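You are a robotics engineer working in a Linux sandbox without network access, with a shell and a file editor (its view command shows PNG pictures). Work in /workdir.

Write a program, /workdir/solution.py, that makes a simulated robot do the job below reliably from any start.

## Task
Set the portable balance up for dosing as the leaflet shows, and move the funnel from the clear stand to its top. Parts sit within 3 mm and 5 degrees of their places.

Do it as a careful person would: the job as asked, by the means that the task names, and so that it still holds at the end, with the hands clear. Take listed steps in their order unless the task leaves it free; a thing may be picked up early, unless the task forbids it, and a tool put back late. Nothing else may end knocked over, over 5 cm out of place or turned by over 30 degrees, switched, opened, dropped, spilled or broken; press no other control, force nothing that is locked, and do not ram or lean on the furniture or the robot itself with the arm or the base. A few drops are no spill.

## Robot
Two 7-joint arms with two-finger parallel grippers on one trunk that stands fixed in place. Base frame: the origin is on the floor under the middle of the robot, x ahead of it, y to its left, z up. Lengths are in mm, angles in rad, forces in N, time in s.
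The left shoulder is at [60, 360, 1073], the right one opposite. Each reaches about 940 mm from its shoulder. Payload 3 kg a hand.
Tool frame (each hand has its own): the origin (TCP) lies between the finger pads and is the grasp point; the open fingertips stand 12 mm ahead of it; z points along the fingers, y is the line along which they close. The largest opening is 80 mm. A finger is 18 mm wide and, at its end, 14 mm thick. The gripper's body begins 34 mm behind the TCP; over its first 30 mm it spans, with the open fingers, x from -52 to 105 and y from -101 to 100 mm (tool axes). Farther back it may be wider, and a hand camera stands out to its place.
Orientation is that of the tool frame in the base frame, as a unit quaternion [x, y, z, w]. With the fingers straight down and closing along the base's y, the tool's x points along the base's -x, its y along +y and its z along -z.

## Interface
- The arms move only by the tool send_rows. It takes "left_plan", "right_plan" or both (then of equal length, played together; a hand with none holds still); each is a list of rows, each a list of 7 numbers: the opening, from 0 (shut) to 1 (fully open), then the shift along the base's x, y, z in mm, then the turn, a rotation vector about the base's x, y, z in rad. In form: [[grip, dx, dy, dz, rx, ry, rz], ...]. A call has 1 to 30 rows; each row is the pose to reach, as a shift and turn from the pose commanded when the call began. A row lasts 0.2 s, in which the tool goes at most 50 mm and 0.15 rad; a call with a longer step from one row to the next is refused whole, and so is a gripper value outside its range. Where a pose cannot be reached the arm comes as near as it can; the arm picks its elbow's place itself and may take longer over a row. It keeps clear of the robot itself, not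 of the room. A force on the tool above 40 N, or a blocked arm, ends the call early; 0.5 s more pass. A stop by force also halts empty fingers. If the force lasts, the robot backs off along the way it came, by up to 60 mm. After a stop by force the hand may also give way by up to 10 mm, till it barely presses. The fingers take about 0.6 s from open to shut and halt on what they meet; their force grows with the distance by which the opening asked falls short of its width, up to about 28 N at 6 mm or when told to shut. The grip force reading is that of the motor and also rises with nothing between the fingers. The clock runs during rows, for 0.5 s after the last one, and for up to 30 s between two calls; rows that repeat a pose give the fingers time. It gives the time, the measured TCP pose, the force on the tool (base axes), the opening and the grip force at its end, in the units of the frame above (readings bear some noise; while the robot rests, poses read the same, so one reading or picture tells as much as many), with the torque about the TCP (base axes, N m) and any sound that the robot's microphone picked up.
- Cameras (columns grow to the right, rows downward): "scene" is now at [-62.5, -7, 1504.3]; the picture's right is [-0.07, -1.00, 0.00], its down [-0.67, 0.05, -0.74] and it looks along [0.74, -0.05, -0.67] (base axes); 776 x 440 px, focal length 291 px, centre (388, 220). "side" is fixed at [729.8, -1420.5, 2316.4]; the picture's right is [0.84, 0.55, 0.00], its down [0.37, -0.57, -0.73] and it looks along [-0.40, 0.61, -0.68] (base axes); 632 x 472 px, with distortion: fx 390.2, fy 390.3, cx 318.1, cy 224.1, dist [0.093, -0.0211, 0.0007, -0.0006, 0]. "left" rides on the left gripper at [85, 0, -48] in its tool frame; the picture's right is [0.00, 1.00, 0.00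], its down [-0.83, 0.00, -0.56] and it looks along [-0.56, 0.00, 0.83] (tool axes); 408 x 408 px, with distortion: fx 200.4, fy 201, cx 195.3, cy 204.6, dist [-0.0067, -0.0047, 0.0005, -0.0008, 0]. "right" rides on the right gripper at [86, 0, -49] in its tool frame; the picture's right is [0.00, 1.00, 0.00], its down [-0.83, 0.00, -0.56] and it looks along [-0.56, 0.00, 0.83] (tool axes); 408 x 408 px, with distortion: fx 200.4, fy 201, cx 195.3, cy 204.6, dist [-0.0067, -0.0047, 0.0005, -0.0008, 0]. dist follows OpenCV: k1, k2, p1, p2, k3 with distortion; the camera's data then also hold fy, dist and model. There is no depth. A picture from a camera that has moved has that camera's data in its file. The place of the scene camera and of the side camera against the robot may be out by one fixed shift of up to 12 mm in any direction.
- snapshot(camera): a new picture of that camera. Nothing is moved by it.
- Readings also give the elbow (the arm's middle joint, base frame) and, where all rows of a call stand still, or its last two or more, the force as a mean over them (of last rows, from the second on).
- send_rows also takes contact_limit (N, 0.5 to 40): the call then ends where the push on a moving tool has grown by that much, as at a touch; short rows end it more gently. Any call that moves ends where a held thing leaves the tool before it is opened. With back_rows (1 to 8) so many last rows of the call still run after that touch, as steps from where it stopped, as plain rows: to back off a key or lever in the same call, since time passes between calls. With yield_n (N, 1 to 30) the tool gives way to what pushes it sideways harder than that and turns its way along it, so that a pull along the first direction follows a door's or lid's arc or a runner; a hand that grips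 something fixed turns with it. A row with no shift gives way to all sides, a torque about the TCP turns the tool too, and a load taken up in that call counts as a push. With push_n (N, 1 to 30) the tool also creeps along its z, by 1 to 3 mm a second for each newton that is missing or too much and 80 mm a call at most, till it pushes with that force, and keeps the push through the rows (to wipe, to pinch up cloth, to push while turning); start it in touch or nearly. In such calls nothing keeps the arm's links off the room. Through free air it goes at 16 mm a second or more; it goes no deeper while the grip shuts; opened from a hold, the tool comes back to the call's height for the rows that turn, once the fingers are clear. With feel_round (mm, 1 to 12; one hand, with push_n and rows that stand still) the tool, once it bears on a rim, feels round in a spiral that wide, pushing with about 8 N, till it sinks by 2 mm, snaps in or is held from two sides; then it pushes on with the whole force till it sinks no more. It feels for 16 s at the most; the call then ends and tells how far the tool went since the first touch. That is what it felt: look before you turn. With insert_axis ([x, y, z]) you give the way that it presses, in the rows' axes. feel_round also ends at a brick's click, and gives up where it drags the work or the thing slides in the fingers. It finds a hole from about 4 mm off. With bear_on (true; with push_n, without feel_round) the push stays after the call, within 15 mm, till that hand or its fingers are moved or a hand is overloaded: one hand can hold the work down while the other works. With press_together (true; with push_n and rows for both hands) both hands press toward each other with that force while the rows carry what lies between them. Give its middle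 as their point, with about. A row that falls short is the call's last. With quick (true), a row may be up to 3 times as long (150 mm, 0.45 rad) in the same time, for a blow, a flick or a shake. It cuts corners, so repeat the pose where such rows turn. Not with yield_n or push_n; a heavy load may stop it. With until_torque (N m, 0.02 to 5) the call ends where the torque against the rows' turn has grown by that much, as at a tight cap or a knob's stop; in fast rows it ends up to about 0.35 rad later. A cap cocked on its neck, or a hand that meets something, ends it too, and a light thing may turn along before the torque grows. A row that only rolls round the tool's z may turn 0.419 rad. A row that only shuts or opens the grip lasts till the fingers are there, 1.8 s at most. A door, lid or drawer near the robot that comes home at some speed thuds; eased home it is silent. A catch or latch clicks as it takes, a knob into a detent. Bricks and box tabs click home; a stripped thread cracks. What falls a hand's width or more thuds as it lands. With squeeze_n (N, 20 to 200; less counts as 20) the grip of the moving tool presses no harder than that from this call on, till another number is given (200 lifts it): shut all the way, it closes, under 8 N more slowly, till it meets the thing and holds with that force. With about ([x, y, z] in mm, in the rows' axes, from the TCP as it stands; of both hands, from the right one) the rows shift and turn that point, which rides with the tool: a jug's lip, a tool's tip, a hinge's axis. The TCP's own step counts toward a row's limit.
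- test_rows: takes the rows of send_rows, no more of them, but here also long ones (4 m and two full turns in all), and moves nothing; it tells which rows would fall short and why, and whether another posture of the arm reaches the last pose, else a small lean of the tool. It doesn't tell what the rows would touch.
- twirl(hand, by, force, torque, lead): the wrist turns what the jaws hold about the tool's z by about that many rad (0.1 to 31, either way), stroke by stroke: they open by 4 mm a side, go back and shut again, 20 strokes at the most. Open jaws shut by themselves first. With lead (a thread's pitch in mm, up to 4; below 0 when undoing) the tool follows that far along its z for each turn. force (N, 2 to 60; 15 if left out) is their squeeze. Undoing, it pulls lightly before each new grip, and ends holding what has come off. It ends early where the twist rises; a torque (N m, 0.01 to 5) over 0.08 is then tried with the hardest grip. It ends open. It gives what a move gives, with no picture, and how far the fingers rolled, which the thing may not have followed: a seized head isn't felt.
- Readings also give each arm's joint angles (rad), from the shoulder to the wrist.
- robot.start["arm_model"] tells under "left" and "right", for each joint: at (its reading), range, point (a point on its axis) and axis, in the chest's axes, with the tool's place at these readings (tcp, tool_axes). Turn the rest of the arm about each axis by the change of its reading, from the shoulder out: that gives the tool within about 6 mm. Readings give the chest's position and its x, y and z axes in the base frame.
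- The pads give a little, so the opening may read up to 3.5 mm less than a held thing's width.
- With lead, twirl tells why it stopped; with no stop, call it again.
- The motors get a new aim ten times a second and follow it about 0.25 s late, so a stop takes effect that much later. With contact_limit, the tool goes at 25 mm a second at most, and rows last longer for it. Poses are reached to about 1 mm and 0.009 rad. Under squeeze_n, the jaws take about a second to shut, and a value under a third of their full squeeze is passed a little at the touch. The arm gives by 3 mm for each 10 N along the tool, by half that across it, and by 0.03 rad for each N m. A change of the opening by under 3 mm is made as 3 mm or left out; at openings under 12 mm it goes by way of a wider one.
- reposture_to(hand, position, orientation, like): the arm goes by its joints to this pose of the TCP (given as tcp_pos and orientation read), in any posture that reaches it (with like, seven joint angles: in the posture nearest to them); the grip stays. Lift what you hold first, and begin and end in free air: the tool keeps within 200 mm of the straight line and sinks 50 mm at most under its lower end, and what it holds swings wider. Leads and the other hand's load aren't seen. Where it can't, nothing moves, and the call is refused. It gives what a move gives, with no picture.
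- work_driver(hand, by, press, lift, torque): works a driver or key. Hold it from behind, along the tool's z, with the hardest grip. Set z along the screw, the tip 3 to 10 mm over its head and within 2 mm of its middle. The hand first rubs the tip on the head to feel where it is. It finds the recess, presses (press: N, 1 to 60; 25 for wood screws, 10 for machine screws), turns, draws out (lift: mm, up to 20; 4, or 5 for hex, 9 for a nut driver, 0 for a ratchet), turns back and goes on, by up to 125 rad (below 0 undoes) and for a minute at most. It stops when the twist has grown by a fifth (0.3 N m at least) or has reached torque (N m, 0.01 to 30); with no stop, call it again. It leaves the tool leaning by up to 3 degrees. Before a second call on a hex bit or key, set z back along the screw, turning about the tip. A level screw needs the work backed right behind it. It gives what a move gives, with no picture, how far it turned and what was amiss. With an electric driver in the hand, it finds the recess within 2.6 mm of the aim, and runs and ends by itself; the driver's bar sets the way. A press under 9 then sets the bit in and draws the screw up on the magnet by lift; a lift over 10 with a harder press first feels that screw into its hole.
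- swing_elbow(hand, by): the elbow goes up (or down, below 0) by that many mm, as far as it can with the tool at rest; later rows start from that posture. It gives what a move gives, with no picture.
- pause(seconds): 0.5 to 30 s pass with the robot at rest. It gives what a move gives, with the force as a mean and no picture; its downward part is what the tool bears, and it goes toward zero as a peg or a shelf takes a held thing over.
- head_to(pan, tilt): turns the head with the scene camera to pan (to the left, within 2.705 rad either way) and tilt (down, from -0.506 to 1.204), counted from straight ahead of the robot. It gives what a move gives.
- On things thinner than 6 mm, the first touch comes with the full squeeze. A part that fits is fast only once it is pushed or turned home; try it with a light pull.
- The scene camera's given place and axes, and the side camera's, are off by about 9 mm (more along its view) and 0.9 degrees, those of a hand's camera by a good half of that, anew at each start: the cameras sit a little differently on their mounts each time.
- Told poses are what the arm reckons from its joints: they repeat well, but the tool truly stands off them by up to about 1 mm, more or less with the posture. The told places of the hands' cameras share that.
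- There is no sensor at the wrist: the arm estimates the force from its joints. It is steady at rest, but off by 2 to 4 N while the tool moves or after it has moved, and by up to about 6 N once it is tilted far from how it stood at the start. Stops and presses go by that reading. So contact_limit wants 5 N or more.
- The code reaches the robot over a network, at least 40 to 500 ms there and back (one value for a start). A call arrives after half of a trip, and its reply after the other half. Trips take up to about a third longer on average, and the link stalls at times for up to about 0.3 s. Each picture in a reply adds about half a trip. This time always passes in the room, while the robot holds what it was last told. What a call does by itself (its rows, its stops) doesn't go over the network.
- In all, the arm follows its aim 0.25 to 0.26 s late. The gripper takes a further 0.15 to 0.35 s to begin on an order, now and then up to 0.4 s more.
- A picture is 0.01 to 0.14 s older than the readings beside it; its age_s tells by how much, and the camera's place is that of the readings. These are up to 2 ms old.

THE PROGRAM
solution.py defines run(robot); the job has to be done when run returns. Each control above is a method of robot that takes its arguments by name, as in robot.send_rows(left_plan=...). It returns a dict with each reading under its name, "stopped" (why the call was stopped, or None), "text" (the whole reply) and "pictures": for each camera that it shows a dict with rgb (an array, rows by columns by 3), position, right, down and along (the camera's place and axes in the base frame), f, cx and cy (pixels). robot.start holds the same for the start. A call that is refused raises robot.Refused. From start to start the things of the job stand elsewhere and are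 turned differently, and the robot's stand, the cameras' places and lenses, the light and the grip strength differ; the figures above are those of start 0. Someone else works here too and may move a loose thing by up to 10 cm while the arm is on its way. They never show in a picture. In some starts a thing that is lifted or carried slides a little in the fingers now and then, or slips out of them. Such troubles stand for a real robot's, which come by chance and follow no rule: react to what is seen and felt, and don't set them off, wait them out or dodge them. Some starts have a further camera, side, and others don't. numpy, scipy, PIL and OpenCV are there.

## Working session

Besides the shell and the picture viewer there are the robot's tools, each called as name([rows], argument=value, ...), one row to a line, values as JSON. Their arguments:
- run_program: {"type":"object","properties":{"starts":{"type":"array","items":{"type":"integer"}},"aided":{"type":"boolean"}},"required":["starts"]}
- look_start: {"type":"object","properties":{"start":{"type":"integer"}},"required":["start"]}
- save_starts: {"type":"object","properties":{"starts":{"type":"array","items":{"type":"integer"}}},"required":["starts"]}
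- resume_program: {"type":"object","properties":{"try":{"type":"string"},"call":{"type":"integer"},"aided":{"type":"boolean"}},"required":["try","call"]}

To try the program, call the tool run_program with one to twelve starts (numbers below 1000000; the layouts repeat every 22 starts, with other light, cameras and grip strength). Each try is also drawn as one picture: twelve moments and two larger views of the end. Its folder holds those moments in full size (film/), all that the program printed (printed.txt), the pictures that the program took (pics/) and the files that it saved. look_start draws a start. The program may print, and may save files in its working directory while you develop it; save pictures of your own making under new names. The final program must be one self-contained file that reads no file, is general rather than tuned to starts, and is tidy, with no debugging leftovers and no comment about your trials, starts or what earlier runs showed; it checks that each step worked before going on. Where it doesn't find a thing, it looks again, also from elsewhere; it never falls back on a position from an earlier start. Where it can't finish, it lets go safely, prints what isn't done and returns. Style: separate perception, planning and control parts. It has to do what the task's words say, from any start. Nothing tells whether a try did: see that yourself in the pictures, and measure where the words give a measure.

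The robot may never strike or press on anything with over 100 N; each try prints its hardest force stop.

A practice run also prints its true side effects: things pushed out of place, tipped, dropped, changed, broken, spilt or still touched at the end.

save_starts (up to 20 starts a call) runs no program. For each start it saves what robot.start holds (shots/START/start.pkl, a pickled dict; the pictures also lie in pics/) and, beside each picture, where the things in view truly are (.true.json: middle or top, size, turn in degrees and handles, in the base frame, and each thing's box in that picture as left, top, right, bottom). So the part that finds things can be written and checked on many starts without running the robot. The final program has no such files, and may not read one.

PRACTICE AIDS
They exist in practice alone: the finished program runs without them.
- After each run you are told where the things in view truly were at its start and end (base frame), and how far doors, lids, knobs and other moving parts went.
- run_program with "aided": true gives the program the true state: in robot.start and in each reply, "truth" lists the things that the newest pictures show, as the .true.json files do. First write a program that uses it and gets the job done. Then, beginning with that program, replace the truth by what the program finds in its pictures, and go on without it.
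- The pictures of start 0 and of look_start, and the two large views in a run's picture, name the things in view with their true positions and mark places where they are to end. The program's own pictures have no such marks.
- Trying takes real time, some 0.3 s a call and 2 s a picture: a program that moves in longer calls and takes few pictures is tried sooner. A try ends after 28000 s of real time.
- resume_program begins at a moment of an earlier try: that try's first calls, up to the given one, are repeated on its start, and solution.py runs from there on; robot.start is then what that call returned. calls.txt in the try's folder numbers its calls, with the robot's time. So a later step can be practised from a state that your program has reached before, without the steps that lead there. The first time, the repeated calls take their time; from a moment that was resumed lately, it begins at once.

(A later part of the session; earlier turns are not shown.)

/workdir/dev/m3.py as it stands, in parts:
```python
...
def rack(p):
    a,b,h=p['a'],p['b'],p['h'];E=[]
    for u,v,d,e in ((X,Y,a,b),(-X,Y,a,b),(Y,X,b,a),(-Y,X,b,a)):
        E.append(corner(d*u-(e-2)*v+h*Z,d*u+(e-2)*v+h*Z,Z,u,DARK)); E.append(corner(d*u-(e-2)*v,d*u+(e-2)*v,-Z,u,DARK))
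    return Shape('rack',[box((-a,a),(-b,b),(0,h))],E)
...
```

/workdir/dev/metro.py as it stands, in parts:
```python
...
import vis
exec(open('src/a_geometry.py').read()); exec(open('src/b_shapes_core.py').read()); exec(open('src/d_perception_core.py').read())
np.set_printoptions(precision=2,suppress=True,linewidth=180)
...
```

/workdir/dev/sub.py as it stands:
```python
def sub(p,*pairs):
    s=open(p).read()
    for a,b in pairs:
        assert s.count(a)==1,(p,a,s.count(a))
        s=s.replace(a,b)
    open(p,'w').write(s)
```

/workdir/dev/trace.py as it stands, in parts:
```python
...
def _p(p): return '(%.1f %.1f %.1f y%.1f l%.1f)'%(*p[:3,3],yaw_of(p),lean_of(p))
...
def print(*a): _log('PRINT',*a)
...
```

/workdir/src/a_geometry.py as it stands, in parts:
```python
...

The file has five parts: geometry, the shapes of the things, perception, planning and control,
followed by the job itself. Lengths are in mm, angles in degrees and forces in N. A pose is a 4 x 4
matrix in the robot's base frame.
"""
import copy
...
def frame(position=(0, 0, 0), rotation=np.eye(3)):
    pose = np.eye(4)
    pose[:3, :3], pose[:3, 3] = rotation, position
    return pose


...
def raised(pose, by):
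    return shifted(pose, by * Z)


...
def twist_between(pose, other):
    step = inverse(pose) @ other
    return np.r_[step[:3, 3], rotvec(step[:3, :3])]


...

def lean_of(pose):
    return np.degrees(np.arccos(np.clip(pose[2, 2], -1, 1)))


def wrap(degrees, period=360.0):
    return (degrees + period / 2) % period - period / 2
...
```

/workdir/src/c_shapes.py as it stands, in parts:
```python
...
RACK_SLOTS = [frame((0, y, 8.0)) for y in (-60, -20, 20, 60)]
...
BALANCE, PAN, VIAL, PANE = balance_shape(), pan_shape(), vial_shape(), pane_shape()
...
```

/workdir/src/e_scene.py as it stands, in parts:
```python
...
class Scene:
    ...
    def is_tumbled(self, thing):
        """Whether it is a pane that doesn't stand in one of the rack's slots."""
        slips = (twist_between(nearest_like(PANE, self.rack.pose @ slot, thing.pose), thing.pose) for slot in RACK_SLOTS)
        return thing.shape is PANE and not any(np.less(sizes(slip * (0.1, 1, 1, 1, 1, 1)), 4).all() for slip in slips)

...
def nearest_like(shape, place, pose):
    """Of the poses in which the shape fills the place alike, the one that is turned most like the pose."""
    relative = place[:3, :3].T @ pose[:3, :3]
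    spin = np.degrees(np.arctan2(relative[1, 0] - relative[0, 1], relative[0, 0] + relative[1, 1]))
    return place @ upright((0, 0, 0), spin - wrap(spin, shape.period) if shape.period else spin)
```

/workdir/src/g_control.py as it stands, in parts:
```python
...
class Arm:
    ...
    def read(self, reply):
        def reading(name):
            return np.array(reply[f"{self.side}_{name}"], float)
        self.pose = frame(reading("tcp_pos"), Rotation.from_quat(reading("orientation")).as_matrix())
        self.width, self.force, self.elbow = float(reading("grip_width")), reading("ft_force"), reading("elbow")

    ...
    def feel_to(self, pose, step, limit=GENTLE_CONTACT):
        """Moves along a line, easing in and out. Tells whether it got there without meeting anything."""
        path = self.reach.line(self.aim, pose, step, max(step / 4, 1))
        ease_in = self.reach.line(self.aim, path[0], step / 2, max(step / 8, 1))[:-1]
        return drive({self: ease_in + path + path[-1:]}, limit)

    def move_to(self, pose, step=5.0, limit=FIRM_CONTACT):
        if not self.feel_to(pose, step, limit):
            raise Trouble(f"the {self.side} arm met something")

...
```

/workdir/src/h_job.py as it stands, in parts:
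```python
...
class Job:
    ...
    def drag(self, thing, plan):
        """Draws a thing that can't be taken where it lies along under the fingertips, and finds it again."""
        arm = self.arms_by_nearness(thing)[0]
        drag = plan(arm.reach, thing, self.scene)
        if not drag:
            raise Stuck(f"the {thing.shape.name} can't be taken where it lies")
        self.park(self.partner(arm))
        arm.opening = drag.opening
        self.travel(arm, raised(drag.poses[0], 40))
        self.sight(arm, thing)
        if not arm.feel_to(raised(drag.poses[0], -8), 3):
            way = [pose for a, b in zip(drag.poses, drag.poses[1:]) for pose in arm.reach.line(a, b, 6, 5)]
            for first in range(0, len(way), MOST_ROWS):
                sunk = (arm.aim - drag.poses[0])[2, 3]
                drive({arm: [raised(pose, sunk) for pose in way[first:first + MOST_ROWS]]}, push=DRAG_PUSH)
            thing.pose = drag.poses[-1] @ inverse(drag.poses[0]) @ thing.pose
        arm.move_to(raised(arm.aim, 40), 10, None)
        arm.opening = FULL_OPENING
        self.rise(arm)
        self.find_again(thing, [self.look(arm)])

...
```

```bash
cd /workdir && cat > /tmp/e1.py <<'EOF'
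exec(open('dev/sub.py').read())
sub('src/h_job.py',('        arm.move_to(raised(arm.aim, 40), 10, None)\n','        arm.feel_to(raised(arm.aim, 40), 10, None)\n'))
EOF
python3 /tmp/e1.py; cat src/d_perception_core.py src/e_fit.py; cat dev/build.sh
```

```text
# ======================================================================================
# Perception
# ======================================================================================

@dataclass(eq=False)
class Thing:
    shape: Shape
    pose: np.ndarray

    @property
    def position(self):
        return self.pose[:3, 3]

    def hides(self, points, eye, grown):
        local = inverse(self.pose)
        points, eye = apply(local, points), apply(local, eye[None])
        hidden = np.zeros(len(points), bool)
        for solid in self.shape.solids:
            hidden |= solid.cuts(points, eye, grown)
        return hidden


def clearance(movers, obstacles, enough):
    """The least gap between the movers and the obstacles, as far as it is under what is enough."""
    least = enough
    for mover, obstacle in itertools.product(movers, obstacles):
        relative = inverse(obstacle.pose) @ mover.pose
        centres = apply(relative, mover.shape.centres)
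        for solid in obstacle.shape.solids:
            for i in np.flatnonzero(solid.gap(centres) - mover.shape.radii < least):
                least = min(least, solid.gap(apply(relative, mover.shape.solids[i].skin)).min())
    return least


WELL_SEEN, ROUGHLY_KNOWN = ((2, 0.5, 3), (0.2, 0.6, 0.15)), ((6, 0.5, 6), (0.3, 5, 0.3))


class Load:
    """A held thing and its pose in the tool frame: as it was meant, as it was taken, and now. The
    looseness tells by what shifts and turns it may be off."""

    def __init__(self, thing, meant, in_hand, looseness=WELL_SEEN):
        self.thing, self.meant, self.looseness = thing, meant, looseness
        self.taken = self.in_hand = self.between_pads(in_hand)

    def between_pads(self, in_hand):
        """The pads centre the thing, and let it slide and swivel only in their own plane."""
        slip = twist_between(np.eye(4), in_hand @ inverse(self.meant))
        return nudged(np.eye(4), slip * (1, 0, 1, 0, 1, 0)) @ self.meant


def joined(store, contents):
    """One thing that stands for a store with what it holds."""
    members = [(thing.shape, inverse(store.pose) @ thing.pose) for thing in (store, *contents)]
    return Thing(Shape(store.shape.name, store.shape.solids, [moved(shape.edges, pose) for shape, pose in members],
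                       marks=[moved(shape.marks, pose) for shape, pose in members]), store.pose)


class View:
    """A picture, the camera that took it and what stood in its way."""

    def __init__(self, camera, picture, mount, blockers=()):
        self.camera, self.blockers = camera, list(blockers)
        axes = np.array([picture[k] for k in ("right", "down", "along")], float).T
        self.told = frame(picture["position"], Rotation.from_matrix(axes).as_matrix())
        self.pose = self.told @ mount
        self.focal = np.array([picture["f"], picture.get("fy", picture["f"])], float)
        self.middle = np.array([picture["cx"], picture["cy"]], float)
        self.lens = np.array(picture.get("dist", np.zeros(5)), float)
        rgb = np.asarray(picture["rgb"], np.float32)[..., :3]
        self.size = np.array(rgb.shape[1::-1])
        self.rgb = rgb / self.white_point(rgb)

    @staticmethod
    def white_point(rgb):
        """The colour of the bright, plain surfaces that fill most of a picture."""
        pixels = rgb[::3, ::3].reshape(-1, 3)
        brightness = pixels.sum(axis=1)
        low, high = np.percentile(brightness, (50, 90))
        return np.median(pixels[(brightness >= low) & (brightness <= high)], axis=0).clip(20)

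    @property
    def eye(self):
        return self.pose[:3, 3]

    def project(self, points):
        """Pixels of points in the base frame, and their depths."""
        local = (points - self.eye) @ self.pose[:3, :3]
        depth = local[..., 2]
        x, y = np.moveaxis((local[..., :2] / np.maximum(depth, 1.0)[..., None]).clip(-2, 2), -1, 0)
        k1, k2, p1, p2, k3 = self.lens
        r2 = x * x + y * y
        radial = 1 + r2 * (k1 + r2 * (k2 + r2 * k3))
        flat = np.stack([x * radial + 2 * p1 * x * y + p2 * (r2 + 2 * x * x),
                         y * radial + 2 * p2 * x * y + p1 * (r2 + 2 * y * y)], axis=-1)
        return flat * self.focal + self.middle, depth

    def shows(self, pixels, depth, margin=3):
        return (depth > 20) & (pixels > margin).all(-1) & (pixels < self.size - 1 - margin).all(-1)

    def clear(self, points, others=()):
        """Whether each point is in the picture, with nothing opaque before it and no finger just behind it."""
        seen = self.shows(*self.project(points))
        behind = points + 40 * unit(points - self.eye)
        for things, ends, grown in ((self.blockers, behind, 2.5), (others, points, -0.5)):
            for thing in things:
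                if thing.shape.opaque and seen.any():
                    seen[seen] = ~thing.hides(ends[seen], self.eye, grown)
        return seen

    def edges_of(self, thing, others=()):
        """The thing's edges that this view should show, in the base frame."""
        edges = moved(thing.shape.edges_seen_from(apply(inverse(thing.pose), self.eye)), thing.pose)
        return edges[self.clear(edges["point"], [o for o in others if o is not thing])]

    def across(self, edges):
        """For each edge point: its pixel, the outward normal in the picture, how far the pixel moves
        along that normal for a step of the point, and the pixels for each mm along the edge."""
        pixels, _ = self.project(edges["point"])
        slope = (self.project(edges["point"][:, None] + 0.01 * np.eye(3))[0] - pixels[:, None]) / 0.01
        tangent = np.einsum("nk,nkc->nc", edges["tangent"], slope)
        normal = unit(tangent[:, ::-1] * (1, -1))
        gradient = np.einsum("nkc,nc->nk", slope, normal)
        sign = np.where((gradient * edges["outward"]).sum(axis=1) < 0, -1, 1)[:, None]
        return pixels, normal * sign, gradient * sign, np.linalg.norm(tangent, axis=1)

    def sample(self, pixels):
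        pixels = pixels.astype(np.float32)
        return cv2.remap(self.rgb, pixels[..., 0], pixels[..., 1], cv2.INTER_LINEAR,
                         borderMode=cv2.BORDER_REPLICATE)


# For each cue, the mix of red, green and blue that is high on the thing's side of an edge.
CUE_MIX = np.array([[0, 0, 0], [-1 / 3] * 3, [1 / 3] * 3, [-1.2, 1.2, 0], [1, -1, 0], [-1.2, 0.85, 0]])
PROFILE_STEP = 0.5
FAINTEST_EDGE = 0.007
FINEST_DETAIL = 0.8


def edge_responses(view, edges, pixels, normals, scale, reach):
    """How well the picture matches each edge point at offsets along its normal, up to reach pixels."""
    grain = max(FINEST_DETAIL * np.median(scale), 1)
    half_width = np.maximum(edges["width"] * scale / grain / 2, 1.0) / PROFILE_STEP
    n = int((reach / grain + 1.5) / PROFILE_STEP)
    pad = int(half_width.max()) + 6
    offsets = np.arange(-n - pad, n + pad + 1) * PROFILE_STEP * grain
    line = pixels[:, None] + offsets[:, None] * normals[:, None]
    sideways = (normals[:, ::-1] * (grain, -grain))[:, None]
    profile = sum(view.sample(line + k * sideways) for k in (-1, 0, 1)) / 3
    linked = ((np.linalg.norm(np.diff(edges["point"], axis=0), axis=1) < 1.5 * EDGE_SPACING)
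              & ((normals[1:] * normals[:-1]).sum(axis=1) > 0.9))
    for _ in range(3):
        evened = np.diff(profile, axis=0) * linked[:, None, None] / 3
        profile[:-1] += evened
        profile[1:] -= evened
    slope = gaussian_filter1d(profile, 0.7 / PROFILE_STEP, axis=1, order=1) / PROFILE_STEP
    fall = -np.einsum("nsc,nc->ns", slope, CUE_MIX[edges["cue"]])
    fall = np.where((edges["cue"] == ANY)[:, None], np.sqrt((slope ** 2).mean(axis=2)), fall)
    index = np.arange(pad, pad + 2 * n + 1)[None]
    half = np.round(half_width).astype(int)[:, None]
    ridge = (np.take_along_axis(fall, index + half, 1) - np.take_along_axis(fall, index - half, 1)) / 2
    return offsets[index[0]], np.where((edges["width"] > 0)[:, None], ridge, fall[:, index[0]])


def match_edges(view, edges, tolerance):
    """Seeks each edge point in the picture, within some tolerance (pixels) of its expected place.

    Gives the offsets found (nan for none), their weights, and the gradients of View.across."""
    pixels, normals, gradient, stretch = view.across(edges)
    offsets, response = edge_responses(view, edges, pixels, normals,
                                       np.linalg.norm(gradient, axis=1), 2 * tolerance)
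    before, at, after = response[:, :-2], response[:, 1:-1], response[:, 2:]
    peak = (at > before) & (at >= after) & (at > FAINTEST_EDGE)
    merit = np.where(peak, at * np.exp(-0.5 * (offsets[1:-1] / tolerance) ** 2), 0)
    best = (np.arange(len(edges)), merit.argmax(axis=1))
    before, at, after = before[best], at[best], after[best]
    fine = 0.5 * (before - after) / np.minimum(before - 2 * at + after, -1e-9)
    found = np.where(peak[best], offsets[1:-1][best[1]] + (offsets[1] - offsets[0]) * fine, np.nan)
    firmness = at.clip(1e-6) ** 2 / (at.clip(1e-6) ** 2 + (2.5 * FAINTEST_EDGE) ** 2)
    return found, firmness * np.minimum(stretch, 1.0), gradient


def slack(shift, turn_by, pivot=np.eye(4)):
    """How far a pose may be off: shifts along and turns about the axes of a pivot in the thing's own
    frame. The result is the covariance of the thing's twist."""
    axes = pivot[:3, :3]
    lever = np.block([[axes, np.cross(pivot[:3, 3], axes.T).T], [0 * axes, axes]])
    spread = lever * np.r_[np.broadcast_to(shift, 3), np.radians(np.broadcast_to(turn_by, 3))]
    return spread @ spread.T


ON_BENCH = slack((8, 8, 0.05), (0.01, 0.01, 8))
IN_RACK, TUMBLED = slack((0.3, 0.5, 0.05), (0.5, 0.01, 0.5)), slack(0.5, 0.5, PANE_MIDDLE)
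VIEW_SLACK, LONE_VIEW_SLACK = slack(0.6, 0.1), slack(1.2, 0.2)
MOUNT_SLACK = slack((5, 5, 8), 0.6)
BENCH_SLACK = 15.0
EDGE_BIAS, SHAPE_ERROR = 0.4, 1.2
COARSE_TO_FINE = (6, 4, 2.5, 1.5, 1, 0.5)


def pixel_slopes(pose, points, gradient):
    """How each edge point's pixel moves along its normal when the pose is nudged."""
    gradient = gradient @ pose[:3, :3]
    return np.c_[gradient, np.cross(apply(inverse(pose), points), gradient)]


def pixel_tolerance(view, thing, tolerance):
    return float(np.clip(tolerance * view.focal[0] / distance(view.pose, thing.pose), 1, 12))


def fit(views, slacks, others=(), tolerances=COARSE_TO_FINE, view_slack=None, mounts=None):
    """Moves the things, each within about its slack, till their edges lie on those in the pictures.

    Blur may make a thing look a little too large or too small in each view, which is allowed for.
    With a slack of their own, the views give a little, too. With mounts, these and the height of the
    bench are fitted as well, and the result is how much higher the bench is than it was taken to be."""
    things = list(slacks)
    scene = things + [other for other in others if other not in slacks]
    priors = {thing: (thing.pose, slacks[thing]) for thing in things}
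    if view_slack is not None:
        priors.update({view: (np.eye(4), view_slack) for view in views})
    if mounts:
        priors.update({camera: (np.eye(4), MOUNT_SLACK) for camera in mounts})
    columns = {key: slice(6 * i, 6 * i + 6) for i, key in enumerate(priors)}
    sightings = list(itertools.product(views, things))
    stiffness = block_diag(*[np.linalg.inv(given) for _, given in priors.values()], BENCH_SLACK ** -2,
                           np.eye(len(sightings)) / EDGE_BIAS ** 2)
    state = np.zeros(6 * len(priors) + 1)
    view_poses = {view: view.told if mounts else view.pose for view in views}

    def current(key):
        return nudged(priors[key][0], state[columns[key]]) if key in priors else np.eye(4)

    def update():
        for thing in things:
            thing.pose = raised(current(thing), state[-1])
        for view in views:
            view.pose = view_poses[view] @ current(view.camera) @ current(view)

    for camera in mounts or ():
        state[columns[camera]] = twist_between(np.eye(4), mounts[camera])
    for tolerance in tolerances:
        blocks = []
        for i, (view, thing) in enumerate(sightings):
            edges = view.edges_of(thing, scene)
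            if len(edges) < 6:
                continue
            pixels = pixel_tolerance(view, thing, tolerance)
            found, weight, gradient = match_edges(view, edges, pixels)
            slopes = np.zeros((len(edges), len(stiffness)))
            noise = np.hypot(1, SHAPE_ERROR * np.linalg.norm(gradient, axis=1))
            slopes[:, len(state) + i] = (edges["width"] == 0) * noise
            slopes[:, columns[thing]] = pixel_slopes(thing.pose, edges["point"], gradient)
            for key in {view, view.camera} & set(priors):
                slopes[:, columns[key]] = -pixel_slopes(view.pose, edges["point"], gradient)
            slopes[:, len(state) - 1] = gradient[:, 2] if mounts else 0
            seen = np.isfinite(found)
            blocks.append((slopes[seen], found[seen], (weight / noise ** 2)[seen], np.full(seen.sum(), 0.6 * pixels)))
        if not blocks:
            break
        slopes, found, weight, scatter = map(np.concatenate, zip(*blocks))
        step, pull = np.zeros(len(stiffness)), stiffness[:, :len(state)] @ state
        for loose in (3, 1.5, 1, 1):
            weighted = slopes.T * (weight / (1 + ((found - slopes @ step) / (loose * scatter)) ** 2))
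            step = np.linalg.solve(weighted @ slopes + stiffness, weighted @ found - pull)
        state += step[:len(state)]
        update()
    for camera in mounts or ():
        mounts[camera] = current(camera)
    return state[-1]


def support(views, thing, others=(), doubt=10):
    """The share of the thing's edges that the pictures show just where they should be. The doubt
    counts as so many more edge points that don't show."""
    matched, expected = 0.0, 0.0
    for view in views:
        edges = view.edges_of(thing, others)
        if len(edges):
            pixels = pixel_tolerance(view, thing, 0.7)
            found, weight, _ = match_edges(view, edges, pixels)
            matched += np.nansum(weight * np.exp(-(found / pixels) ** 2))
            expected += np.minimum(view.across(edges)[3], 1).sum()
    return matched / (expected + doubt)


MAP_STEP = 2.0
DIRECTIONS = 16
CLEAR_CONTRAST = 0.05


def mark_maps(views, grid, cue, width, tolerance):
    """For each direction, a map of how plainly the views show a mark on the level grid of points."""
    total, count = np.zeros((DIRECTIONS, *grid.shape[:2]), np.float32), 0.5
    window = np.ones((2 * round(tolerance / MAP_STEP) + 1,) * 2, np.uint8)
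    for view in views:
        coarse = grid[::4, ::4]
        seen = view.clear(coarse.reshape(-1, 3)).reshape(coarse.shape[:2]).astype(np.float32)
        seen = cv2.resize(cv2.erode(seen, np.ones((3, 3))), grid.shape[1::-1], interpolation=cv2.INTER_NEAREST)
        image = cv2.GaussianBlur(view.sample(view.project(grid)[0]) @ CUE_MIX[cue].astype(np.float32), (0, 0), 0.6)

        def beside(angle):
            offset = (width / 2 + 3) / MAP_STEP * np.array([np.sin(angle), np.cos(angle)])
            return cv2.warpAffine(image, np.c_[np.eye(2), -offset], image.shape[::-1],
                                  borderMode=cv2.BORDER_REPLICATE)

        around = [beside(2 * np.pi * k / DIRECTIONS) for k in range(DIRECTIONS)]
        for k in range(DIRECTIONS):
            out, left, back, right = (around[(k + i * DIRECTIONS // 4) % DIRECTIONS] for i in range(4))
            contrast = image - np.maximum(out, back) if width else back - out
            contrast = np.maximum(contrast - 0.7 * np.abs(left - right), 0)
            total[k] += seen * cv2.dilate(contrast / (contrast + CLEAR_CONTRAST), window)
        count = count + seen
    return total / count


def search(views, shape, foot, area, tolerance, most=5):
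    """The likeliest upright poses of the shape, with its foot at that height and within the area
    (least and greatest x and y). Its marks may lie off by the tolerance."""
    pad = int(np.hypot(*shape.marks["point"][:, :2].T).max() / MAP_STEP) + 2
    xs, ys = (np.arange(low - pad * MAP_STEP, high + pad * MAP_STEP, MAP_STEP) for low, high in area)
    yaws = np.arange(0, shape.period or 1, 4.0)
    size = len(xs) - 2 * pad, len(ys) - 2 * pad
    scores = np.zeros((len(yaws), *size), np.float32)
    kinds = np.c_[shape.marks["point"][:, 2], shape.marks["cue"], shape.marks["width"]].round(1)
    for kind in np.unique(kinds, axis=0):
        marks = shape.marks[(kinds == kind).all(axis=1)]
        marks = marks[::len(marks) // 48 + 1]
        grid = np.stack(np.meshgrid(xs, ys, [foot + kind[0]], indexing="ij"), axis=-1)[:, :, 0]
        maps = mark_maps(views, grid, int(kind[1]), kind[2], tolerance)
        normals = np.cross(marks["tangent"], Z) if kind[2] else marks["outward"]
        for score, yaw in zip(scores, yaws):
            cells = np.round(apply(upright((0, 0, 0), yaw), marks["point"])[:, :2] / MAP_STEP).astype(int) + pad
            angles = np.degrees(np.arctan2(normals[:, 1], normals[:, 0])) + yaw
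            for (i, j), k in zip(cells, np.round(angles * DIRECTIONS / 360).astype(int) % DIRECTIONS):
                score += maps[k, i:i + size[0], j:j + size[1]] / len(marks)
    best = cv2.GaussianBlur(scores.max(axis=0), (0, 0), 1.0)
    peaks = np.argwhere(best == maximum_filter(best, size=15))
    peaks = sorted(peaks, key=lambda peak: -best[tuple(peak)])[:most]
    return [upright((xs[i + pad], ys[j + pad], foot), yaws[scores[:, i, j].argmax()]) for i, j in peaks]




VOXEL = 4.0


def painted_out(view, panes):
    """A copy of the view in which the edges of those panes don't show."""
    mask = np.zeros(view.rgb.shape[:2], np.uint8)
    for pane in panes:
        cv2.polylines(mask, [view.project(apply(pane.pose, PANE_OUTLINE))[0].round().astype(np.int32)], True, 1, 4)
    view = copy.copy(view)
    view.rgb = cv2.inpaint((150 * view.rgb).clip(0, 255).astype(np.uint8), mask, 2, cv2.INPAINT_NS) / np.float32(150)
    return view


def green_volume(views, grid):
    """How plainly the views show a thin green line at each point of the grid."""
    total, count = 0.0, 1.0
    for view in views:
        green = cv2.GaussianBlur(view.rgb @ CUE_MIX[GREEN].astype(np.float32), (0, 0), 0.8)
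        lines = cv2.dilate(cv2.morphologyEx(green, cv2.MORPH_TOPHAT, np.ones((7, 7))), np.ones((3, 3)))
        lines = np.maximum(lines - np.median(lines), 0)
        pixels, depth = view.project(grid)
        columns, rows = np.moveaxis(pixels.round().astype(int).clip(0, view.size - 1), -1, 0)
        shown, contrast = view.shows(pixels, depth), lines[rows, columns]
        total, count = total + shown * contrast / (contrast + CLEAR_CONTRAST), count + shown
    return total / count


def distinct(items, scores, places, apart, most):
    """The items with the best scores whose places are that far apart."""
    scores, picked = np.array(scores), []
    while len(picked) < most and scores.max() > 0:
        picked.append(scores.argmax())
        scores[np.linalg.norm(places - places[picked[-1]], axis=1) < apart] = 0
    return items[picked]


def search_tumbled(views, bench, area):
    """Likely poses of a pane that may lie in any way: green edges are sought first, and then the
    opposite edge all round each of them."""
    axes = [np.arange(low, high, VOXEL) for low, high in (*area, (bench - VOXEL, bench + POST_TOP + 20))]
    grid = np.stack(np.meshgrid(*axes, indexing="ij"), axis=-1)
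    volume = green_volume(views, grid)

    def plainness(middles, directions):
        points = middles[..., None, :] + np.linspace(-50, 50, 21)[:, None] * directions[..., None, :]
        return map_coordinates(volume, np.moveaxis(points - grid[0, 0, 0], -1, 0) / VOXEL, order=1).mean(axis=-1)

    chance = np.random.default_rng(0)
    a, b = chance.choice(grid[volume >= np.sort(volume, axis=None)[-800]], (2, 50000))
    lines = np.stack([a + unit(b - a) * chance.uniform(-45, 45, (len(a), 1)), unit(b - a + 1e-3)], axis=1)
    lines[:, 1] *= np.sign(lines[:, 1, :1])
    lines = distinct(lines, plainness(lines[:, 0], lines[:, 1]), np.c_[lines[:, 0], 50 * lines[:, 1]], 5, 200)
    middles, directions, angles = lines[:, :1], lines[:, 1:], np.radians(np.arange(0, 360, 2))[:, None]
    level = unit(np.cross(Z, directions))
    ups = level * np.cos(angles) + np.cross(directions, level) * np.sin(angles)
    scores = plainness(middles, directions) * plainness(middles + (PANE.height - 2) * ups, directions)
    planes = np.stack(np.broadcast_arrays(directions, np.cross(ups, directions), ups, middles - ups), axis=-1)
    planes, centres = planes.reshape(-1, 3, 4), (middles + 48 * ups).reshape(-1, 3)
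    poses = [frame(plane[:, 3], plane[:, :3]) for plane in distinct(planes, scores.ravel(), centres, 10, 10)]
    return poses + [pose @ PANE_MIDDLE @ frame(rotation=turn(Y, 90)) @ inverse(PANE_MIDDLE) for pose in poses[:3]]
#!/bin/sh
# usage: build.sh [extra dev files...]  -> solution.py
cd /workdir && cat src/*.py "$@" > solution.py && python3 -m py_compile solution.py
```

```bash
cd /workdir && cat > dev/build.sh <<'EOF'
#!/bin/sh
# usage: build.sh [extra dev files...]  -> solution.py
cd /workdir && python3 - "$@" <<'PY'
import sys,glob,re
parts=[open(f).read().strip('\n') for f in sorted(glob.glob('src/*.py'))+sys.argv[1:]]
open('solution.py','w').write(re.sub(r'\n{4,}','\n\n\n','\n\n\n'.join(parts))+'\n')
PY
python3 -m py_compile solution.py
EOF
dev/build.sh; awk 'length>120{print FILENAME": "FNR": "length}' src/*.py; python3 - <<'EOF'
import ast,re,collections
s=open('/workdir/solution.py').read(); t=ast.parse(s)
words=collections.Counter(re.findall(r'[A-Za-z_][A-Za-z_0-9]*',s))
names=set()
for n in ast.walk(t):
    if isinstance(n,(ast.FunctionDef,ast.ClassDef)): names.add(n.name)
    if isinstance(n,ast.Name) and isinstance(n.ctx,ast.Store): names.add(n.id)
    if isinstance(n,ast.Attribute) and isinstance(n.ctx,ast.Store): names.add(n.attr)
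    if isinstance(n,ast.alias): names.add(n.asname or n.name)
print([n for n in names if words[n]<2])
for f in ast.walk(t):
    if isinstance(f,ast.FunctionDef):
        loads={n.id for n in ast.walk(f) if isinstance(n,ast.Name) and isinstance(n.ctx,ast.Load)}
        st={n.id for n in ast.walk(f) if isinstance(n,ast.Name) and isinstance(n.ctx,ast.Store)}|{a.arg for a in f.args.args}
        u=st-loads-{'_','self'}
        if u: print(f.name,u)
print(len(s.splitlines()))
EOF
python3 -m pyflakes solution.py 2>&1 | head -3; python3 -m pycodestyle --max-line-length=120 solution.py 2>&1 | head -3; grep -n "lean_of" dev/trace.py | head -2
```

```text
src/e_scene.py: 45: 121
['run', 'lean_of']
search {'score'}
2062
python3.13: No module named pyflakes
python3.13: No module named pycodestyle
8:def _p(p): return '(%.1f %.1f %.1f y%.1f l%.1f)'%(*p[:3,3],yaw_of(p),lean_of(p))
```

```bash
cd /workdir && cat > /tmp/e1.py <<'EOF'
exec(open('dev/sub.py').read())
sub('src/a_geometry.py',('''def lean_of(pose):
    return np.degrees(np.arccos(np.clip(pose[2, 2], -1, 1)))


''',''),
('''The file has five parts: geometry, the shapes of the things, perception, planning and control,
followed by the job itself. Lengths are in mm, angles in degrees and forces in N. A pose is a 4 x 4
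matrix in the robot's base frame.
''','''The things are found by fitting their edges to the pictures of the hand cameras. One hand carries
each part while the other watches it enter its seat, and the seat is checked before the next part
is fetched. A part that was moved, has slid or has fallen is sought and taken again.

The file has five parts: geometry, the shapes of the things, perception, planning and control,
followed by the job itself. Lengths are in mm, angles in degrees and forces in N. A pose is a 4 x 4
matrix in the robot's base frame.
'''))
sub('src/e_scene.py',('''        slips = (twist_between(nearest_like(PANE, self.rack.pose @ slot, thing.pose), thing.pose) for slot in RACK_SLOTS)
''','''        slots = (nearest_like(PANE, self.rack.pose @ slot, thing.pose) for slot in RACK_SLOTS)
        slips = (twist_between(slot, thing.pose) for slot in slots)
'''))
sub('dev/trace.py',('def _p(p):','def lean_of(pose): return np.degrees(np.arccos(np.clip(pose[2, 2], -1, 1)))\ndef _p(p):'))
EOF
python3 /tmp/e1.py; echo "def lean_of(pose): return np.degrees(np.arccos(np.clip(pose[2, 2], -1, 1)))" >> dev/off.py; dev/build.sh; cp -r src dev/src_bak_058; cat dev/sum.sh dev/chk.sh
```

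```text
#!/bin/sh
# usage: sum.sh run starts...
r=$1; shift
for s in "$@"; do echo "== $s"; W=250 /workdir/dev/lg.sh ${r}_start$s 0 9999 | grep 'TROUBLE\|STOP\|ODD\|heard\|Error\|NOWAY\|TEST\|SLIDE' | sed 's/STOP \([0-9]*\) (\([a-z]*\) hand): the force on the tool.*/STOP force/; s/ | stopped.*//' | awk '/ODD/{if(o++>1)next} /SLIDE/{if($3==p)next; p=$3} /TEST/{if(t++>1)next} {print}' | head -${N:-14} | cut -c1-${W:-130}; done
#!/bin/sh
# usage: chk.sh run  -> one block per start: troubles, unseen things, the closing print
for d in /workdir/runs/$1_start*; do s=${d##*start}; /workdir/dev/sum.sh $1 $s; grep 'is_seen.*False' $d/log.txt | cut -c1-110 | head -${F:-3}; grep 'PRINT' $d/log.txt | grep -v 'Trying again\|is set up'; done
```

run_program(starts=[1100,1101,1102,1103,1104,1105,1106,1107,1108,1109,1110,1111])

```text
start 1100: the program ran to its end; ended at 627 s after 359 calls; force stops 0; side effects: none; picture: runs/058_start1100/film.png
truly, at the start (base frame, mm): black vial pan middle [618.0, -160.0, 738.0], turned -79.0 degrees; dosing vial middle [679.0, -326.0, 753.0], turned -109.0 degrees; glass pane middle [722.0, 281.0, 782.0], turned -3.0 degrees; glass pane middle [720.0, 241.0, 782.0], turned -3.0 degrees; glass pane middle [718.0, 201.0, 782.0], turned -3.0 degrees; glass pane middle [716.0, 161.0, 782.0], turned -3.0 degrees; shield lid middle [864.0, 125.0, 740.0], turned -85.0 degrees; black funnel cup middle [843.0, -267.0, 810.0], turned -74.0 degrees; powder funnel middle [862.0, -334.0, 795.0], turned -74.0 degrees; pane rack middle [719.0, 221.0, 739.0], turned -93.0 degrees; portable balance middle [780.0, -50.0, 798.0], turned -90.0 degrees; clear stand middle [853.0, -301.0, 767.0], turned -74.0 degrees
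truly, at the end (base frame, mm): black vial pan middle [770.0, -49.0, 787.0], turned -64.0 degrees; dosing vial middle [770.0, -49.0, 816.0], turned -94.0 degrees; glass pane middle [756.0, 6.0, 820.0], turned 15.0 degrees; glass pane middle [715.0, -64.0, 820.0], turned -75.0 degrees; glass pane middle [785.0, -104.0, 820.0], turned 15.0 degrees; glass pane middle [826.0, -34.0, 820.0], turned -75.0 degrees; shield lid middle [771.0, -49.0, 880.0], turned -75.0 degrees; black funnel cup middle [770.0, -49.0, 896.0], turned -52.0 degrees; powder funnel middle [770.0, -49.0, 894.0], turned -75.0 degrees; pane rack middle [719.0, 222.0, 739.0], turned -93.0 degrees; clear stand middle [853.0, -300.0, 767.0], turned -74.0 degrees
The balance is set up.

start 1101: the program ran to its end; ended at 719 s after 368 calls; force stops 0; side effects: none; picture: runs/058_start1101/film.png
truly, at the start (base frame, mm): black vial pan middle [615.0, -124.0, 738.0], turned -93.0 degrees; dosing vial middle [635.0, -288.0, 753.0], turned -89.0 degrees; glass pane middle [684.0, 237.0, 782.0], turned 15.0 degrees; glass pane middle [695.0, 199.0, 782.0], turned 15.0 degrees; glass pane middle [705.0, 160.0, 782.0], turned 15.0 degrees; glass pane middle [716.0, 122.0, 782.0], turned 15.0 degrees; shield lid middle [879.0, 203.0, 740.0], turned -91.0 degrees; black funnel cup middle [870.0, -246.0, 810.0], turned -120.0 degrees; powder funnel middle [835.0, -306.0, 795.0], turned -120.0 degrees; pane rack middle [700.0, 180.0, 739.0], turned -75.0 degrees; portable balance middle [780.0, -50.0, 798.0], turned -90.0 degrees; clear stand middle [852.0, -277.0, 767.0], turned -120.0 degrees
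truly, at the end (base frame, mm): black vial pan middle [781.0, -25.0, 787.0], turned -77.0 degrees; dosing vial middle [781.0, -24.0, 816.0], turned -72.0 degrees; glass pane middle [725.0, -40.0, 820.0], turned -74.0 degrees; glass pane middle [795.0, -80.0, 820.0], turned 16.0 degrees; glass pane middle [835.0, -9.0, 820.0], turned -74.0 degrees; glass pane middle [765.0, 30.0, 820.0], turned -164.0 degrees; shield lid middle [780.0, -24.0, 880.0], turned -74.0 degrees; black funnel cup middle [781.0, -24.0, 896.0], turned -134.0 degrees; powder funnel middle [781.0, -24.0, 894.0], turned -125.0 degrees; pane rack middle [700.0, 182.0, 739.0], turned -75.0 degrees; clear stand middle [852.0, -277.0, 767.0], turned -120.0 degrees
The balance is set up.

start 1102: the program ran to its end; ended at 605 s after 370 calls; force stops 0; side effects: none; picture: runs/058_start1102/film.png
truly, at the start (base frame, mm): black vial pan middle [733.0, -240.0, 738.0], turned -108.0 degrees; dosing vial middle [735.0, -334.0, 753.0], turned -81.0 degrees; glass pane middle [737.0, 205.0, 782.0], turned -14.0 degrees; glass pane middle [728.0, 167.0, 782.0], turned -14.0 degrees; glass pane middle [719.0, 128.0, 782.0], turned -14.0 degrees; glass pane middle [709.0, 89.0, 782.0], turned -14.0 degrees; shield lid middle [909.0, 225.0, 740.0], turned -84.0 degrees; black funnel cup middle [842.0, -305.0, 810.0], turned -71.0 degrees; powder funnel middle [865.0, -371.0, 795.0], turned -71.0 degrees; pane rack middle [723.0, 147.0, 739.0], turned -104.0 degrees; clear stand middle [854.0, -339.0, 767.0], turned -71.0 degrees; portable balance middle [780.0, -50.0, 798.0], turned -90.0 degrees
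truly, at the end (base frame, mm): black vial pan middle [771.0, -35.0, 787.0], turned -71.0 degrees; dosing vial middle [771.0, -34.0, 816.0], turned -67.0 degrees; glass pane middle [757.0, 20.0, 820.0], turned 15.0 degrees; glass pane middle [716.0, -49.0, 820.0], turned -76.0 degrees; glass pane middle [785.0, -90.0, 820.0], turned 15.0 degrees; glass pane middle [827.0, -22.0, 820.0], turned -76.0 degrees; shield lid middle [772.0, -35.0, 880.0], turned -75.0 degrees; black funnel cup middle [772.0, -35.0, 896.0], turned -57.0 degrees; powder funnel middle [772.0, -35.0, 894.0], turned -72.0 degrees; pane rack middle [723.0, 148.0, 739.0], turned -103.0 degrees; clear stand middle [854.0, -337.0, 767.0], turned -72.0 degrees
The balance is set up.

start 1103: the program ran to its end; ended at 569 s after 368 calls; force stops 0; side effects: none; picture: runs/058_start1103/film.png
truly, at the start (base frame, mm): black vial pan middle [716.0, -259.0, 738.0], turned -91.0 degrees; dosing vial middle [661.0, -342.0, 753.0], turned -124.0 degrees; glass pane middle [626.0, 237.0, 782.0], turned 5.0 degrees; glass pane middle [629.0, 197.0, 782.0], turned 5.0 degrees; glass pane middle [633.0, 157.0, 782.0], turned 5.0 degrees; glass pane middle [636.0, 117.0, 782.0], turned 5.0 degrees; shield lid middle [834.0, 223.0, 740.0], turned -53.0 degrees; black funnel cup middle [858.0, -306.0, 810.0], turned -122.0 degrees; powder funnel middle [821.0, -366.0, 795.0], turned -122.0 degrees; pane rack middle [631.0, 177.0, 739.0], turned -85.0 degrees; portable balance middle [780.0, -50.0, 798.0], turned -90.0 degrees; clear stand middle [839.0, -337.0, 767.0], turned -122.0 degrees
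truly, at the end (base frame, mm): black vial pan middle [779.0, -26.0, 787.0], turned -53.0 degrees; dosing vial middle [780.0, -26.0, 816.0], turned -117.0 degrees; glass pane middle [764.0, 28.0, 820.0], turned 15.0 degrees; glass pane middle [725.0, -41.0, 820.0], turned -75.0 degrees; glass pane middle [794.0, -81.0, 820.0], turned 15.0 degrees; glass pane middle [834.0, -11.0, 820.0], turned -75.0 degrees; shield lid middle [779.0, -26.0, 880.0], turned -75.0 degrees; black funnel cup middle [779.0, -26.0, 896.0], turned -130.0 degrees; powder funnel middle [779.0, -26.0, 894.0], turned -122.0 degrees; pane rack middle [631.0, 177.0, 739.0], turned -85.0 degrees; clear stand middle [839.0, -337.0, 767.0], turned -122.0 degrees
Trying again, as the pan is not where it was.
The balance is set up.

start 1104: the program ran to its end; ended at 566 s after 357 calls; force stops 0; side effects: none; picture: runs/058_start1104/film.png
truly, at the start (base frame, mm): black vial pan middle [746.0, -252.0, 738.0], turned -114.0 degrees; dosing vial middle [665.0, -289.0, 753.0], turned -85.0 degrees; glass pane middle [668.0, 270.0, 782.0], turned -1.0 degrees; glass pane middle [667.0, 230.0, 782.0], turned -1.0 degrees; glass pane middle [666.0, 190.0, 782.0], turned -1.0 degrees; glass pane middle [665.0, 150.0, 782.0], turned -1.0 degrees; shield lid middle [839.0, 243.0, 740.0], turned -109.0 degrees; black funnel cup middle [850.0, -259.0, 810.0], turned -95.0 degrees; powder funnel middle [843.0, -328.0, 795.0], turned -95.0 degrees; pane rack middle [667.0, 210.0, 739.0], turned -91.0 degrees; portable balance middle [780.0, -50.0, 798.0], turned -90.0 degrees; clear stand middle [846.0, -294.0, 767.0], turned -95.0 degrees
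truly, at the end (base frame, mm): black vial pan middle [771.0, -34.0, 787.0], turned -99.0 degrees; dosing vial middle [771.0, -34.0, 816.0], turned -77.0 degrees; glass pane middle [758.0, 21.0, 820.0], turned 15.0 degrees; glass pane middle [716.0, -49.0, 820.0], turned -76.0 degrees; glass pane middle [786.0, -89.0, 820.0], turned 14.0 degrees; glass pane middle [827.0, -21.0, 820.0], turned -76.0 degrees; shield lid middle [771.0, -35.0, 880.0], turned -75.0 degrees; black funnel cup middle [771.0, -34.0, 896.0], turned -133.0 degrees; powder funnel middle [771.0, -34.0, 894.0], turned -95.0 degrees; pane rack middle [667.0, 212.0, 739.0], turned -91.0 degrees; clear stand middle [846.0, -293.0, 767.0], turned -95.0 degrees
The balance is set up.

start 1105: the program ran to its end; ended at 712 s after 447 calls; force stops 0; side effects: none; picture: runs/058_start1105/film.png
truly, at the start (base frame, mm): black vial pan middle [681.0, -188.0, 738.0], turned -100.0 degrees; dosing vial middle [614.0, -249.0, 753.0], turned -99.0 degrees; glass pane middle [684.0, 205.0, 782.0], turned -22.0 degrees; glass pane middle [669.0, 168.0, 782.0], turned -22.0 degrees; glass pane middle [654.0, 131.0, 782.0], turned -22.0 degrees; glass pane middle [638.0, 94.0, 782.0], turned -22.0 degrees; shield lid middle [892.0, 211.0, 740.0], turned -116.0 degrees; black funnel cup middle [827.0, -277.0, 810.0], turned -61.0 degrees; powder funnel middle [861.0, -338.0, 795.0], turned -61.0 degrees; pane rack middle [661.0, 150.0, 739.0], turned -112.0 degrees; portable balance middle [780.0, -50.0, 798.0], turned -90.0 degrees; clear stand middle [845.0, -308.0, 767.0], turned -61.0 degrees
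truly, at the end (base frame, mm): black vial pan middle [771.0, -36.0, 787.0], turned -87.0 degrees; dosing vial middle [771.0, -36.0, 816.0], turned -94.0 degrees; glass pane middle [785.0, -91.0, 820.0], turned 14.0 degrees; glass pane middle [827.0, -22.0, 820.0], turned -76.0 degrees; glass pane middle [758.0, 19.0, 820.0], turned 14.0 degrees; glass pane middle [716.0, -49.0, 820.0], turned -76.0 degrees; shield lid middle [772.0, -36.0, 880.0], turned -76.0 degrees; black funnel cup middle [772.0, -35.0, 896.0], turned -57.0 degrees; powder funnel middle [772.0, -35.0, 894.0], turned -61.0 degrees; pane rack middle [661.0, 150.0, 739.0], turned -112.0 degrees; clear stand middle [844.0, -306.0, 767.0], turned -61.0 degrees
Trying again, as the left arm has no clear way.
Trying again, as the left arm has no clear way.
Trying again, as the lid slipped out of the fingers.
The balance is set up.

start 1106: the program ran to its end; ended at 683 s after 379 calls; force stops 0; side effects: none; picture: runs/058_start1106/film.png
truly, at the start (base frame, mm): black vial pan middle [667.0, -184.0, 738.0], turned -92.0 degrees; dosing vial middle [810.0, -372.0, 753.0], turned -79.0 degrees; glass pane middle [668.0, 310.0, 782.0], turned 22.0 degrees; glass pane middle [683.0, 273.0, 782.0], turned 22.0 degrees; glass pane middle [698.0, 236.0, 782.0], turned 22.0 degrees; glass pane middle [713.0, 199.0, 782.0], turned 22.0 degrees; shield lid middle [899.0, 240.0, 740.0], turned -81.0 degrees; black funnel cup middle [901.0, -205.0, 810.0], turned -128.0 degrees; powder funnel middle [858.0, -260.0, 795.0], turned -128.0 degrees; pane rack middle [691.0, 254.0, 739.0], turned -68.0 degrees; portable balance middle [780.0, -50.0, 798.0], turned -90.0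 degrees; clear stand middle [879.0, -233.0, 767.0], turned -128.0 degrees
truly, at the end (base frame, mm): black vial pan middle [769.0, -36.0, 787.0], turned -130.0 degrees; dosing vial middle [769.0, -36.0, 816.0], turned -89.0 degrees; glass pane middle [755.0, 19.0, 820.0], turned 14.0 degrees; glass pane middle [715.0, -50.0, 820.0], turned -76.0 degrees; glass pane middle [783.0, -91.0, 820.0], turned 14.0 degrees; glass pane middle [824.0, -22.0, 820.0], turned -76.0 degrees; shield lid middle [769.0, -36.0, 880.0], turned -76.0 degrees; black funnel cup middle [769.0, -35.0, 896.0], turned -151.0 degrees; powder funnel middle [769.0, -35.0, 894.0], turned -128.0 degrees; pane rack middle [691.0, 254.0, 739.0], turned -68.0 degrees
The balance is set up.

start 1107: the program ran to its end; ended at 603 s after 361 calls; force stops 0; side effects: none; picture: runs/058_start1107/film.png
truly, at the start (base frame, mm): black vial pan middle [626.0, -115.0, 738.0], turned -91.0 degrees; dosing vial middle [713.0, -205.0, 753.0], turned -98.0 degrees; glass pane middle [630.0, 196.0, 782.0], turned 1.0 degrees; glass pane middle [630.0, 156.0, 782.0], turned 1.0 degrees; glass pane middle [631.0, 116.0, 782.0], turned 1.0 degrees; glass pane middle [631.0, 76.0, 782.0], turned 1.0 degrees; shield lid middle [817.0, 132.0, 740.0], turned -89.0 degrees; black funnel cup middle [894.0, -195.0, 810.0], turned -77.0 degrees; powder funnel middle [909.0, -263.0, 795.0], turned -77.0 degrees; pane rack middle [631.0, 136.0, 739.0], turned -89.0 degrees; portable balance middle [780.0, -50.0, 798.0], turned -90.0 degrees; clear stand middle [901.0, -230.0, 767.0], turned -77.0 degrees
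truly, at the end (base frame, mm): black vial pan middle [770.0, -41.0, 787.0], turned 102.0 degrees; dosing vial middle [769.0, -40.0, 816.0], turned -84.0 degrees; glass pane middle [756.0, 14.0, 820.0], turned 15.0 degrees; glass pane middle [715.0, -54.0, 820.0], turned -76.0 degrees; glass pane middle [784.0, -96.0, 820.0], turned 15.0 degrees; glass pane middle [825.0, -26.0, 820.0], turned -76.0 degrees; shield lid middle [769.0, -40.0, 880.0], turned -76.0 degrees; black funnel cup middle [770.0, -40.0, 896.0], turned -63.0 degrees; powder funnel middle [770.0, -40.0, 894.0], turned -85.0 degrees; pane rack middle [631.0, 138.0, 739.0], turned -89.0 degrees
The balance is set up.

start 1108: the program ran to its end; ended at 676 s after 404 calls; force stops 0; side effects: none; picture: runs/058_start1108/film.png
truly, at the start (base frame, mm): black vial pan middle [848.0, -216.0, 738.0], turned -114.0 degrees; dosing vial middle [622.0, -266.0, 753.0], turned -67.0 degrees; glass pane middle [642.0, 247.0, 782.0], turned 32.0 degrees; glass pane middle [663.0, 213.0, 782.0], turned 32.0 degrees; glass pane middle [684.0, 179.0, 782.0], turned 32.0 degrees; glass pane middle [706.0, 145.0, 782.0], turned 32.0 degrees; shield lid middle [926.0, 174.0, 740.0], turned -100.0 degrees; black funnel cup middle [811.0, -316.0, 810.0], turned -99.0 degrees; powder funnel middle [801.0, -385.0, 795.0], turned -99.0 degrees; pane rack middle [674.0, 196.0, 739.0], turned -58.0 degrees; clear stand middle [806.0, -351.0, 767.0], turned -99.0 degrees; portable balance middle [780.0, -50.0, 798.0], turned -90.0 degrees
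truly, at the end (base frame, mm): black vial pan middle [777.0, -24.0, 787.0], turned 130.0 degrees; dosing vial middle [777.0, -24.0, 816.0], turned -52.0 degrees; glass pane middle [761.0, 30.0, 820.0], turned 16.0 degrees; glass pane middle [722.0, -41.0, 820.0], turned -73.0 degrees; glass pane middle [831.0, -8.0, 820.0], turned -74.0 degrees; glass pane middle [793.0, -79.0, 820.0], turned -164.0 degrees; shield lid middle [794.0, -20.0, 882.0], turned -73.0 degrees; black funnel cup middle [811.0, -316.0, 810.0], turned -99.0 degrees; powder funnel middle [801.0, -385.0, 795.0], turned -99.0 degrees; pane rack middle [674.0, 196.0, 739.0], turned -58.0 degrees; clear stand middle [806.0, -351.0, 767.0], turned -99.0 degrees
Trying again, as the lid slipped out of the fingers.
Stopped, as the lid could not be found again.
Not done: the lid on the posts; the cup in the lid's collar; the funnel in the cup

start 1109: the program ran to its end; ended at 586 s after 384 calls; force stops 0; side effects: none; picture: runs/058_start1109/film.png
truly, at the start (base frame, mm): black vial pan middle [632.0, -221.0, 738.0], turned -64.0 degrees; dosing vial middle [825.0, -381.0, 753.0], turned -70.0 degrees; glass pane middle [676.0, 224.0, 782.0], turned -6.0 degrees; glass pane middle [672.0, 184.0, 782.0], turned -6.0 degrees; glass pane middle [668.0, 144.0, 782.0], turned -6.0 degrees; glass pane middle [664.0, 105.0, 782.0], turned -6.0 degrees; shield lid middle [897.0, 212.0, 740.0], turned -86.0 degrees; black funnel cup middle [809.0, -237.0, 810.0], turned -89.0 degrees; powder funnel middle [810.0, -307.0, 795.0], turned -89.0 degrees; pane rack middle [670.0, 164.0, 739.0], turned -96.0 degrees; clear stand middle [809.0, -273.0, 767.0], turned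 -89.0 degrees; portable balance middle [780.0, -50.0, 798.0], turned -90.0 degrees
truly, at the end (base frame, mm): black vial pan middle [780.0, -27.0, 787.0], turned -50.0 degrees; dosing vial middle [780.0, -27.0, 816.0], turned -151.0 degrees; glass pane middle [765.0, 28.0, 820.0], turned 15.0 degrees; glass pane middle [724.0, -41.0, 820.0], turned -75.0 degrees; glass pane middle [794.0, -82.0, 820.0], turned 15.0 degrees; glass pane middle [835.0, -12.0, 820.0], turned -75.0 degrees; shield lid middle [780.0, -27.0, 880.0], turned -75.0 degrees; black funnel cup middle [779.0, -27.0, 896.0], turned -51.0 degrees; powder funnel middle [779.0, -27.0, 894.0], turned -89.0 degrees; pane rack middle [670.0, 165.0, 739.0], turned -96.0 degrees; clear stand middle [809.0, -273.0, 767.0], turned -89.0 degrees
The balance is set up.

start 1110: the program ran to its end; ended at 579 s after 381 calls; force stops 0; side effects: none; picture: runs/058_start1110/film.png
truly, at the start (base frame, mm): black vial pan middle [636.0, -226.0, 738.0], turned -53.0 degrees; dosing vial middle [742.0, -205.0, 753.0], turned -100.0 degrees; glass pane middle [666.0, 251.0, 782.0], turned 9.0 degrees; glass pane middle [672.0, 211.0, 782.0], turned 9.0 degrees; glass pane middle [678.0, 172.0, 782.0], turned 9.0 degrees; glass pane middle [685.0, 132.0, 782.0], turned 9.0 degrees; shield lid middle [885.0, 179.0, 740.0], turned -84.0 degrees; black funnel cup middle [868.0, -253.0, 810.0], turned -97.0 degrees; powder funnel middle [860.0, -323.0, 795.0], turned -97.0 degrees; pane rack middle [675.0, 191.0, 739.0], turned -81.0 degrees; portable balance middle [780.0, -50.0, 798.0], turned -90.0 degrees; clear stand middle [864.0, -289.0, 767.0], turned -97.0 degrees
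truly, at the end (base frame, mm): black vial pan middle [769.0, -35.0, 787.0], turned -38.0 degrees; dosing vial middle [769.0, -34.0, 816.0], turned -56.0 degrees; glass pane middle [755.0, 20.0, 820.0], turned 15.0 degrees; glass pane middle [714.0, -50.0, 820.0], turned -75.0 degrees; glass pane middle [784.0, -90.0, 820.0], turned 15.0 degrees; glass pane middle [825.0, -22.0, 820.0], turned -75.0 degrees; shield lid middle [769.0, -35.0, 880.0], turned -75.0 degrees; black funnel cup middle [769.0, -35.0, 896.0], turned -134.0 degrees; powder funnel middle [769.0, -35.0, 894.0], turned -97.0 degrees; pane rack middle [676.0, 190.0, 739.0], turned -81.0 degrees
The balance is set up.

start 1111: the program ran to its end; ended at 655 s after 367 calls; force stops 0; side effects: none; picture: runs/058_start1111/film.png
truly, at the start (base frame, mm): black vial pan middle [713.0, -202.0, 738.0], turned -65.0 degrees; dosing vial middle [713.0, -341.0, 753.0], turned -100.0 degrees; glass pane middle [699.0, 241.0, 782.0], turned 2.0 degrees; glass pane middle [700.0, 201.0, 782.0], turned 2.0 degrees; glass pane middle [702.0, 161.0, 782.0], turned 2.0 degrees; glass pane middle [704.0, 121.0, 782.0], turned 2.0 degrees; shield lid middle [930.0, 207.0, 740.0], turned -85.0 degrees; black funnel cup middle [904.0, -285.0, 810.0], turned -126.0 degrees; powder funnel middle [863.0, -342.0, 795.0], turned -126.0 degrees; portable balance middle [780.0, -50.0, 798.0], turned -90.0 degrees; clear stand middle [883.0, -314.0, 767.0], turned -126.0 degrees; pane rack middle [701.0, 181.0, 739.0], turned -88.0 degrees
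truly, at the end (base frame, mm): black vial pan middle [781.0, -26.0, 787.0], turned -65.0 degrees; dosing vial middle [781.0, -26.0, 816.0], turned -85.0 degrees; glass pane middle [767.0, 29.0, 820.0], turned 15.0 degrees; glass pane middle [726.0, -41.0, 820.0], turned -75.0 degrees; glass pane middle [795.0, -81.0, 820.0], turned 15.0 degrees; glass pane middle [835.0, -11.0, 820.0], turned -75.0 degrees; shield lid middle [782.0, -26.0, 880.0], turned -75.0 degrees; black funnel cup middle [782.0, -26.0, 896.0], turned -150.0 degrees; powder funnel middle [782.0, -26.0, 894.0], turned -125.0 degrees; pane rack middle [701.0, 184.0, 739.0], turned -88.0 degrees
The balance is set up.
```

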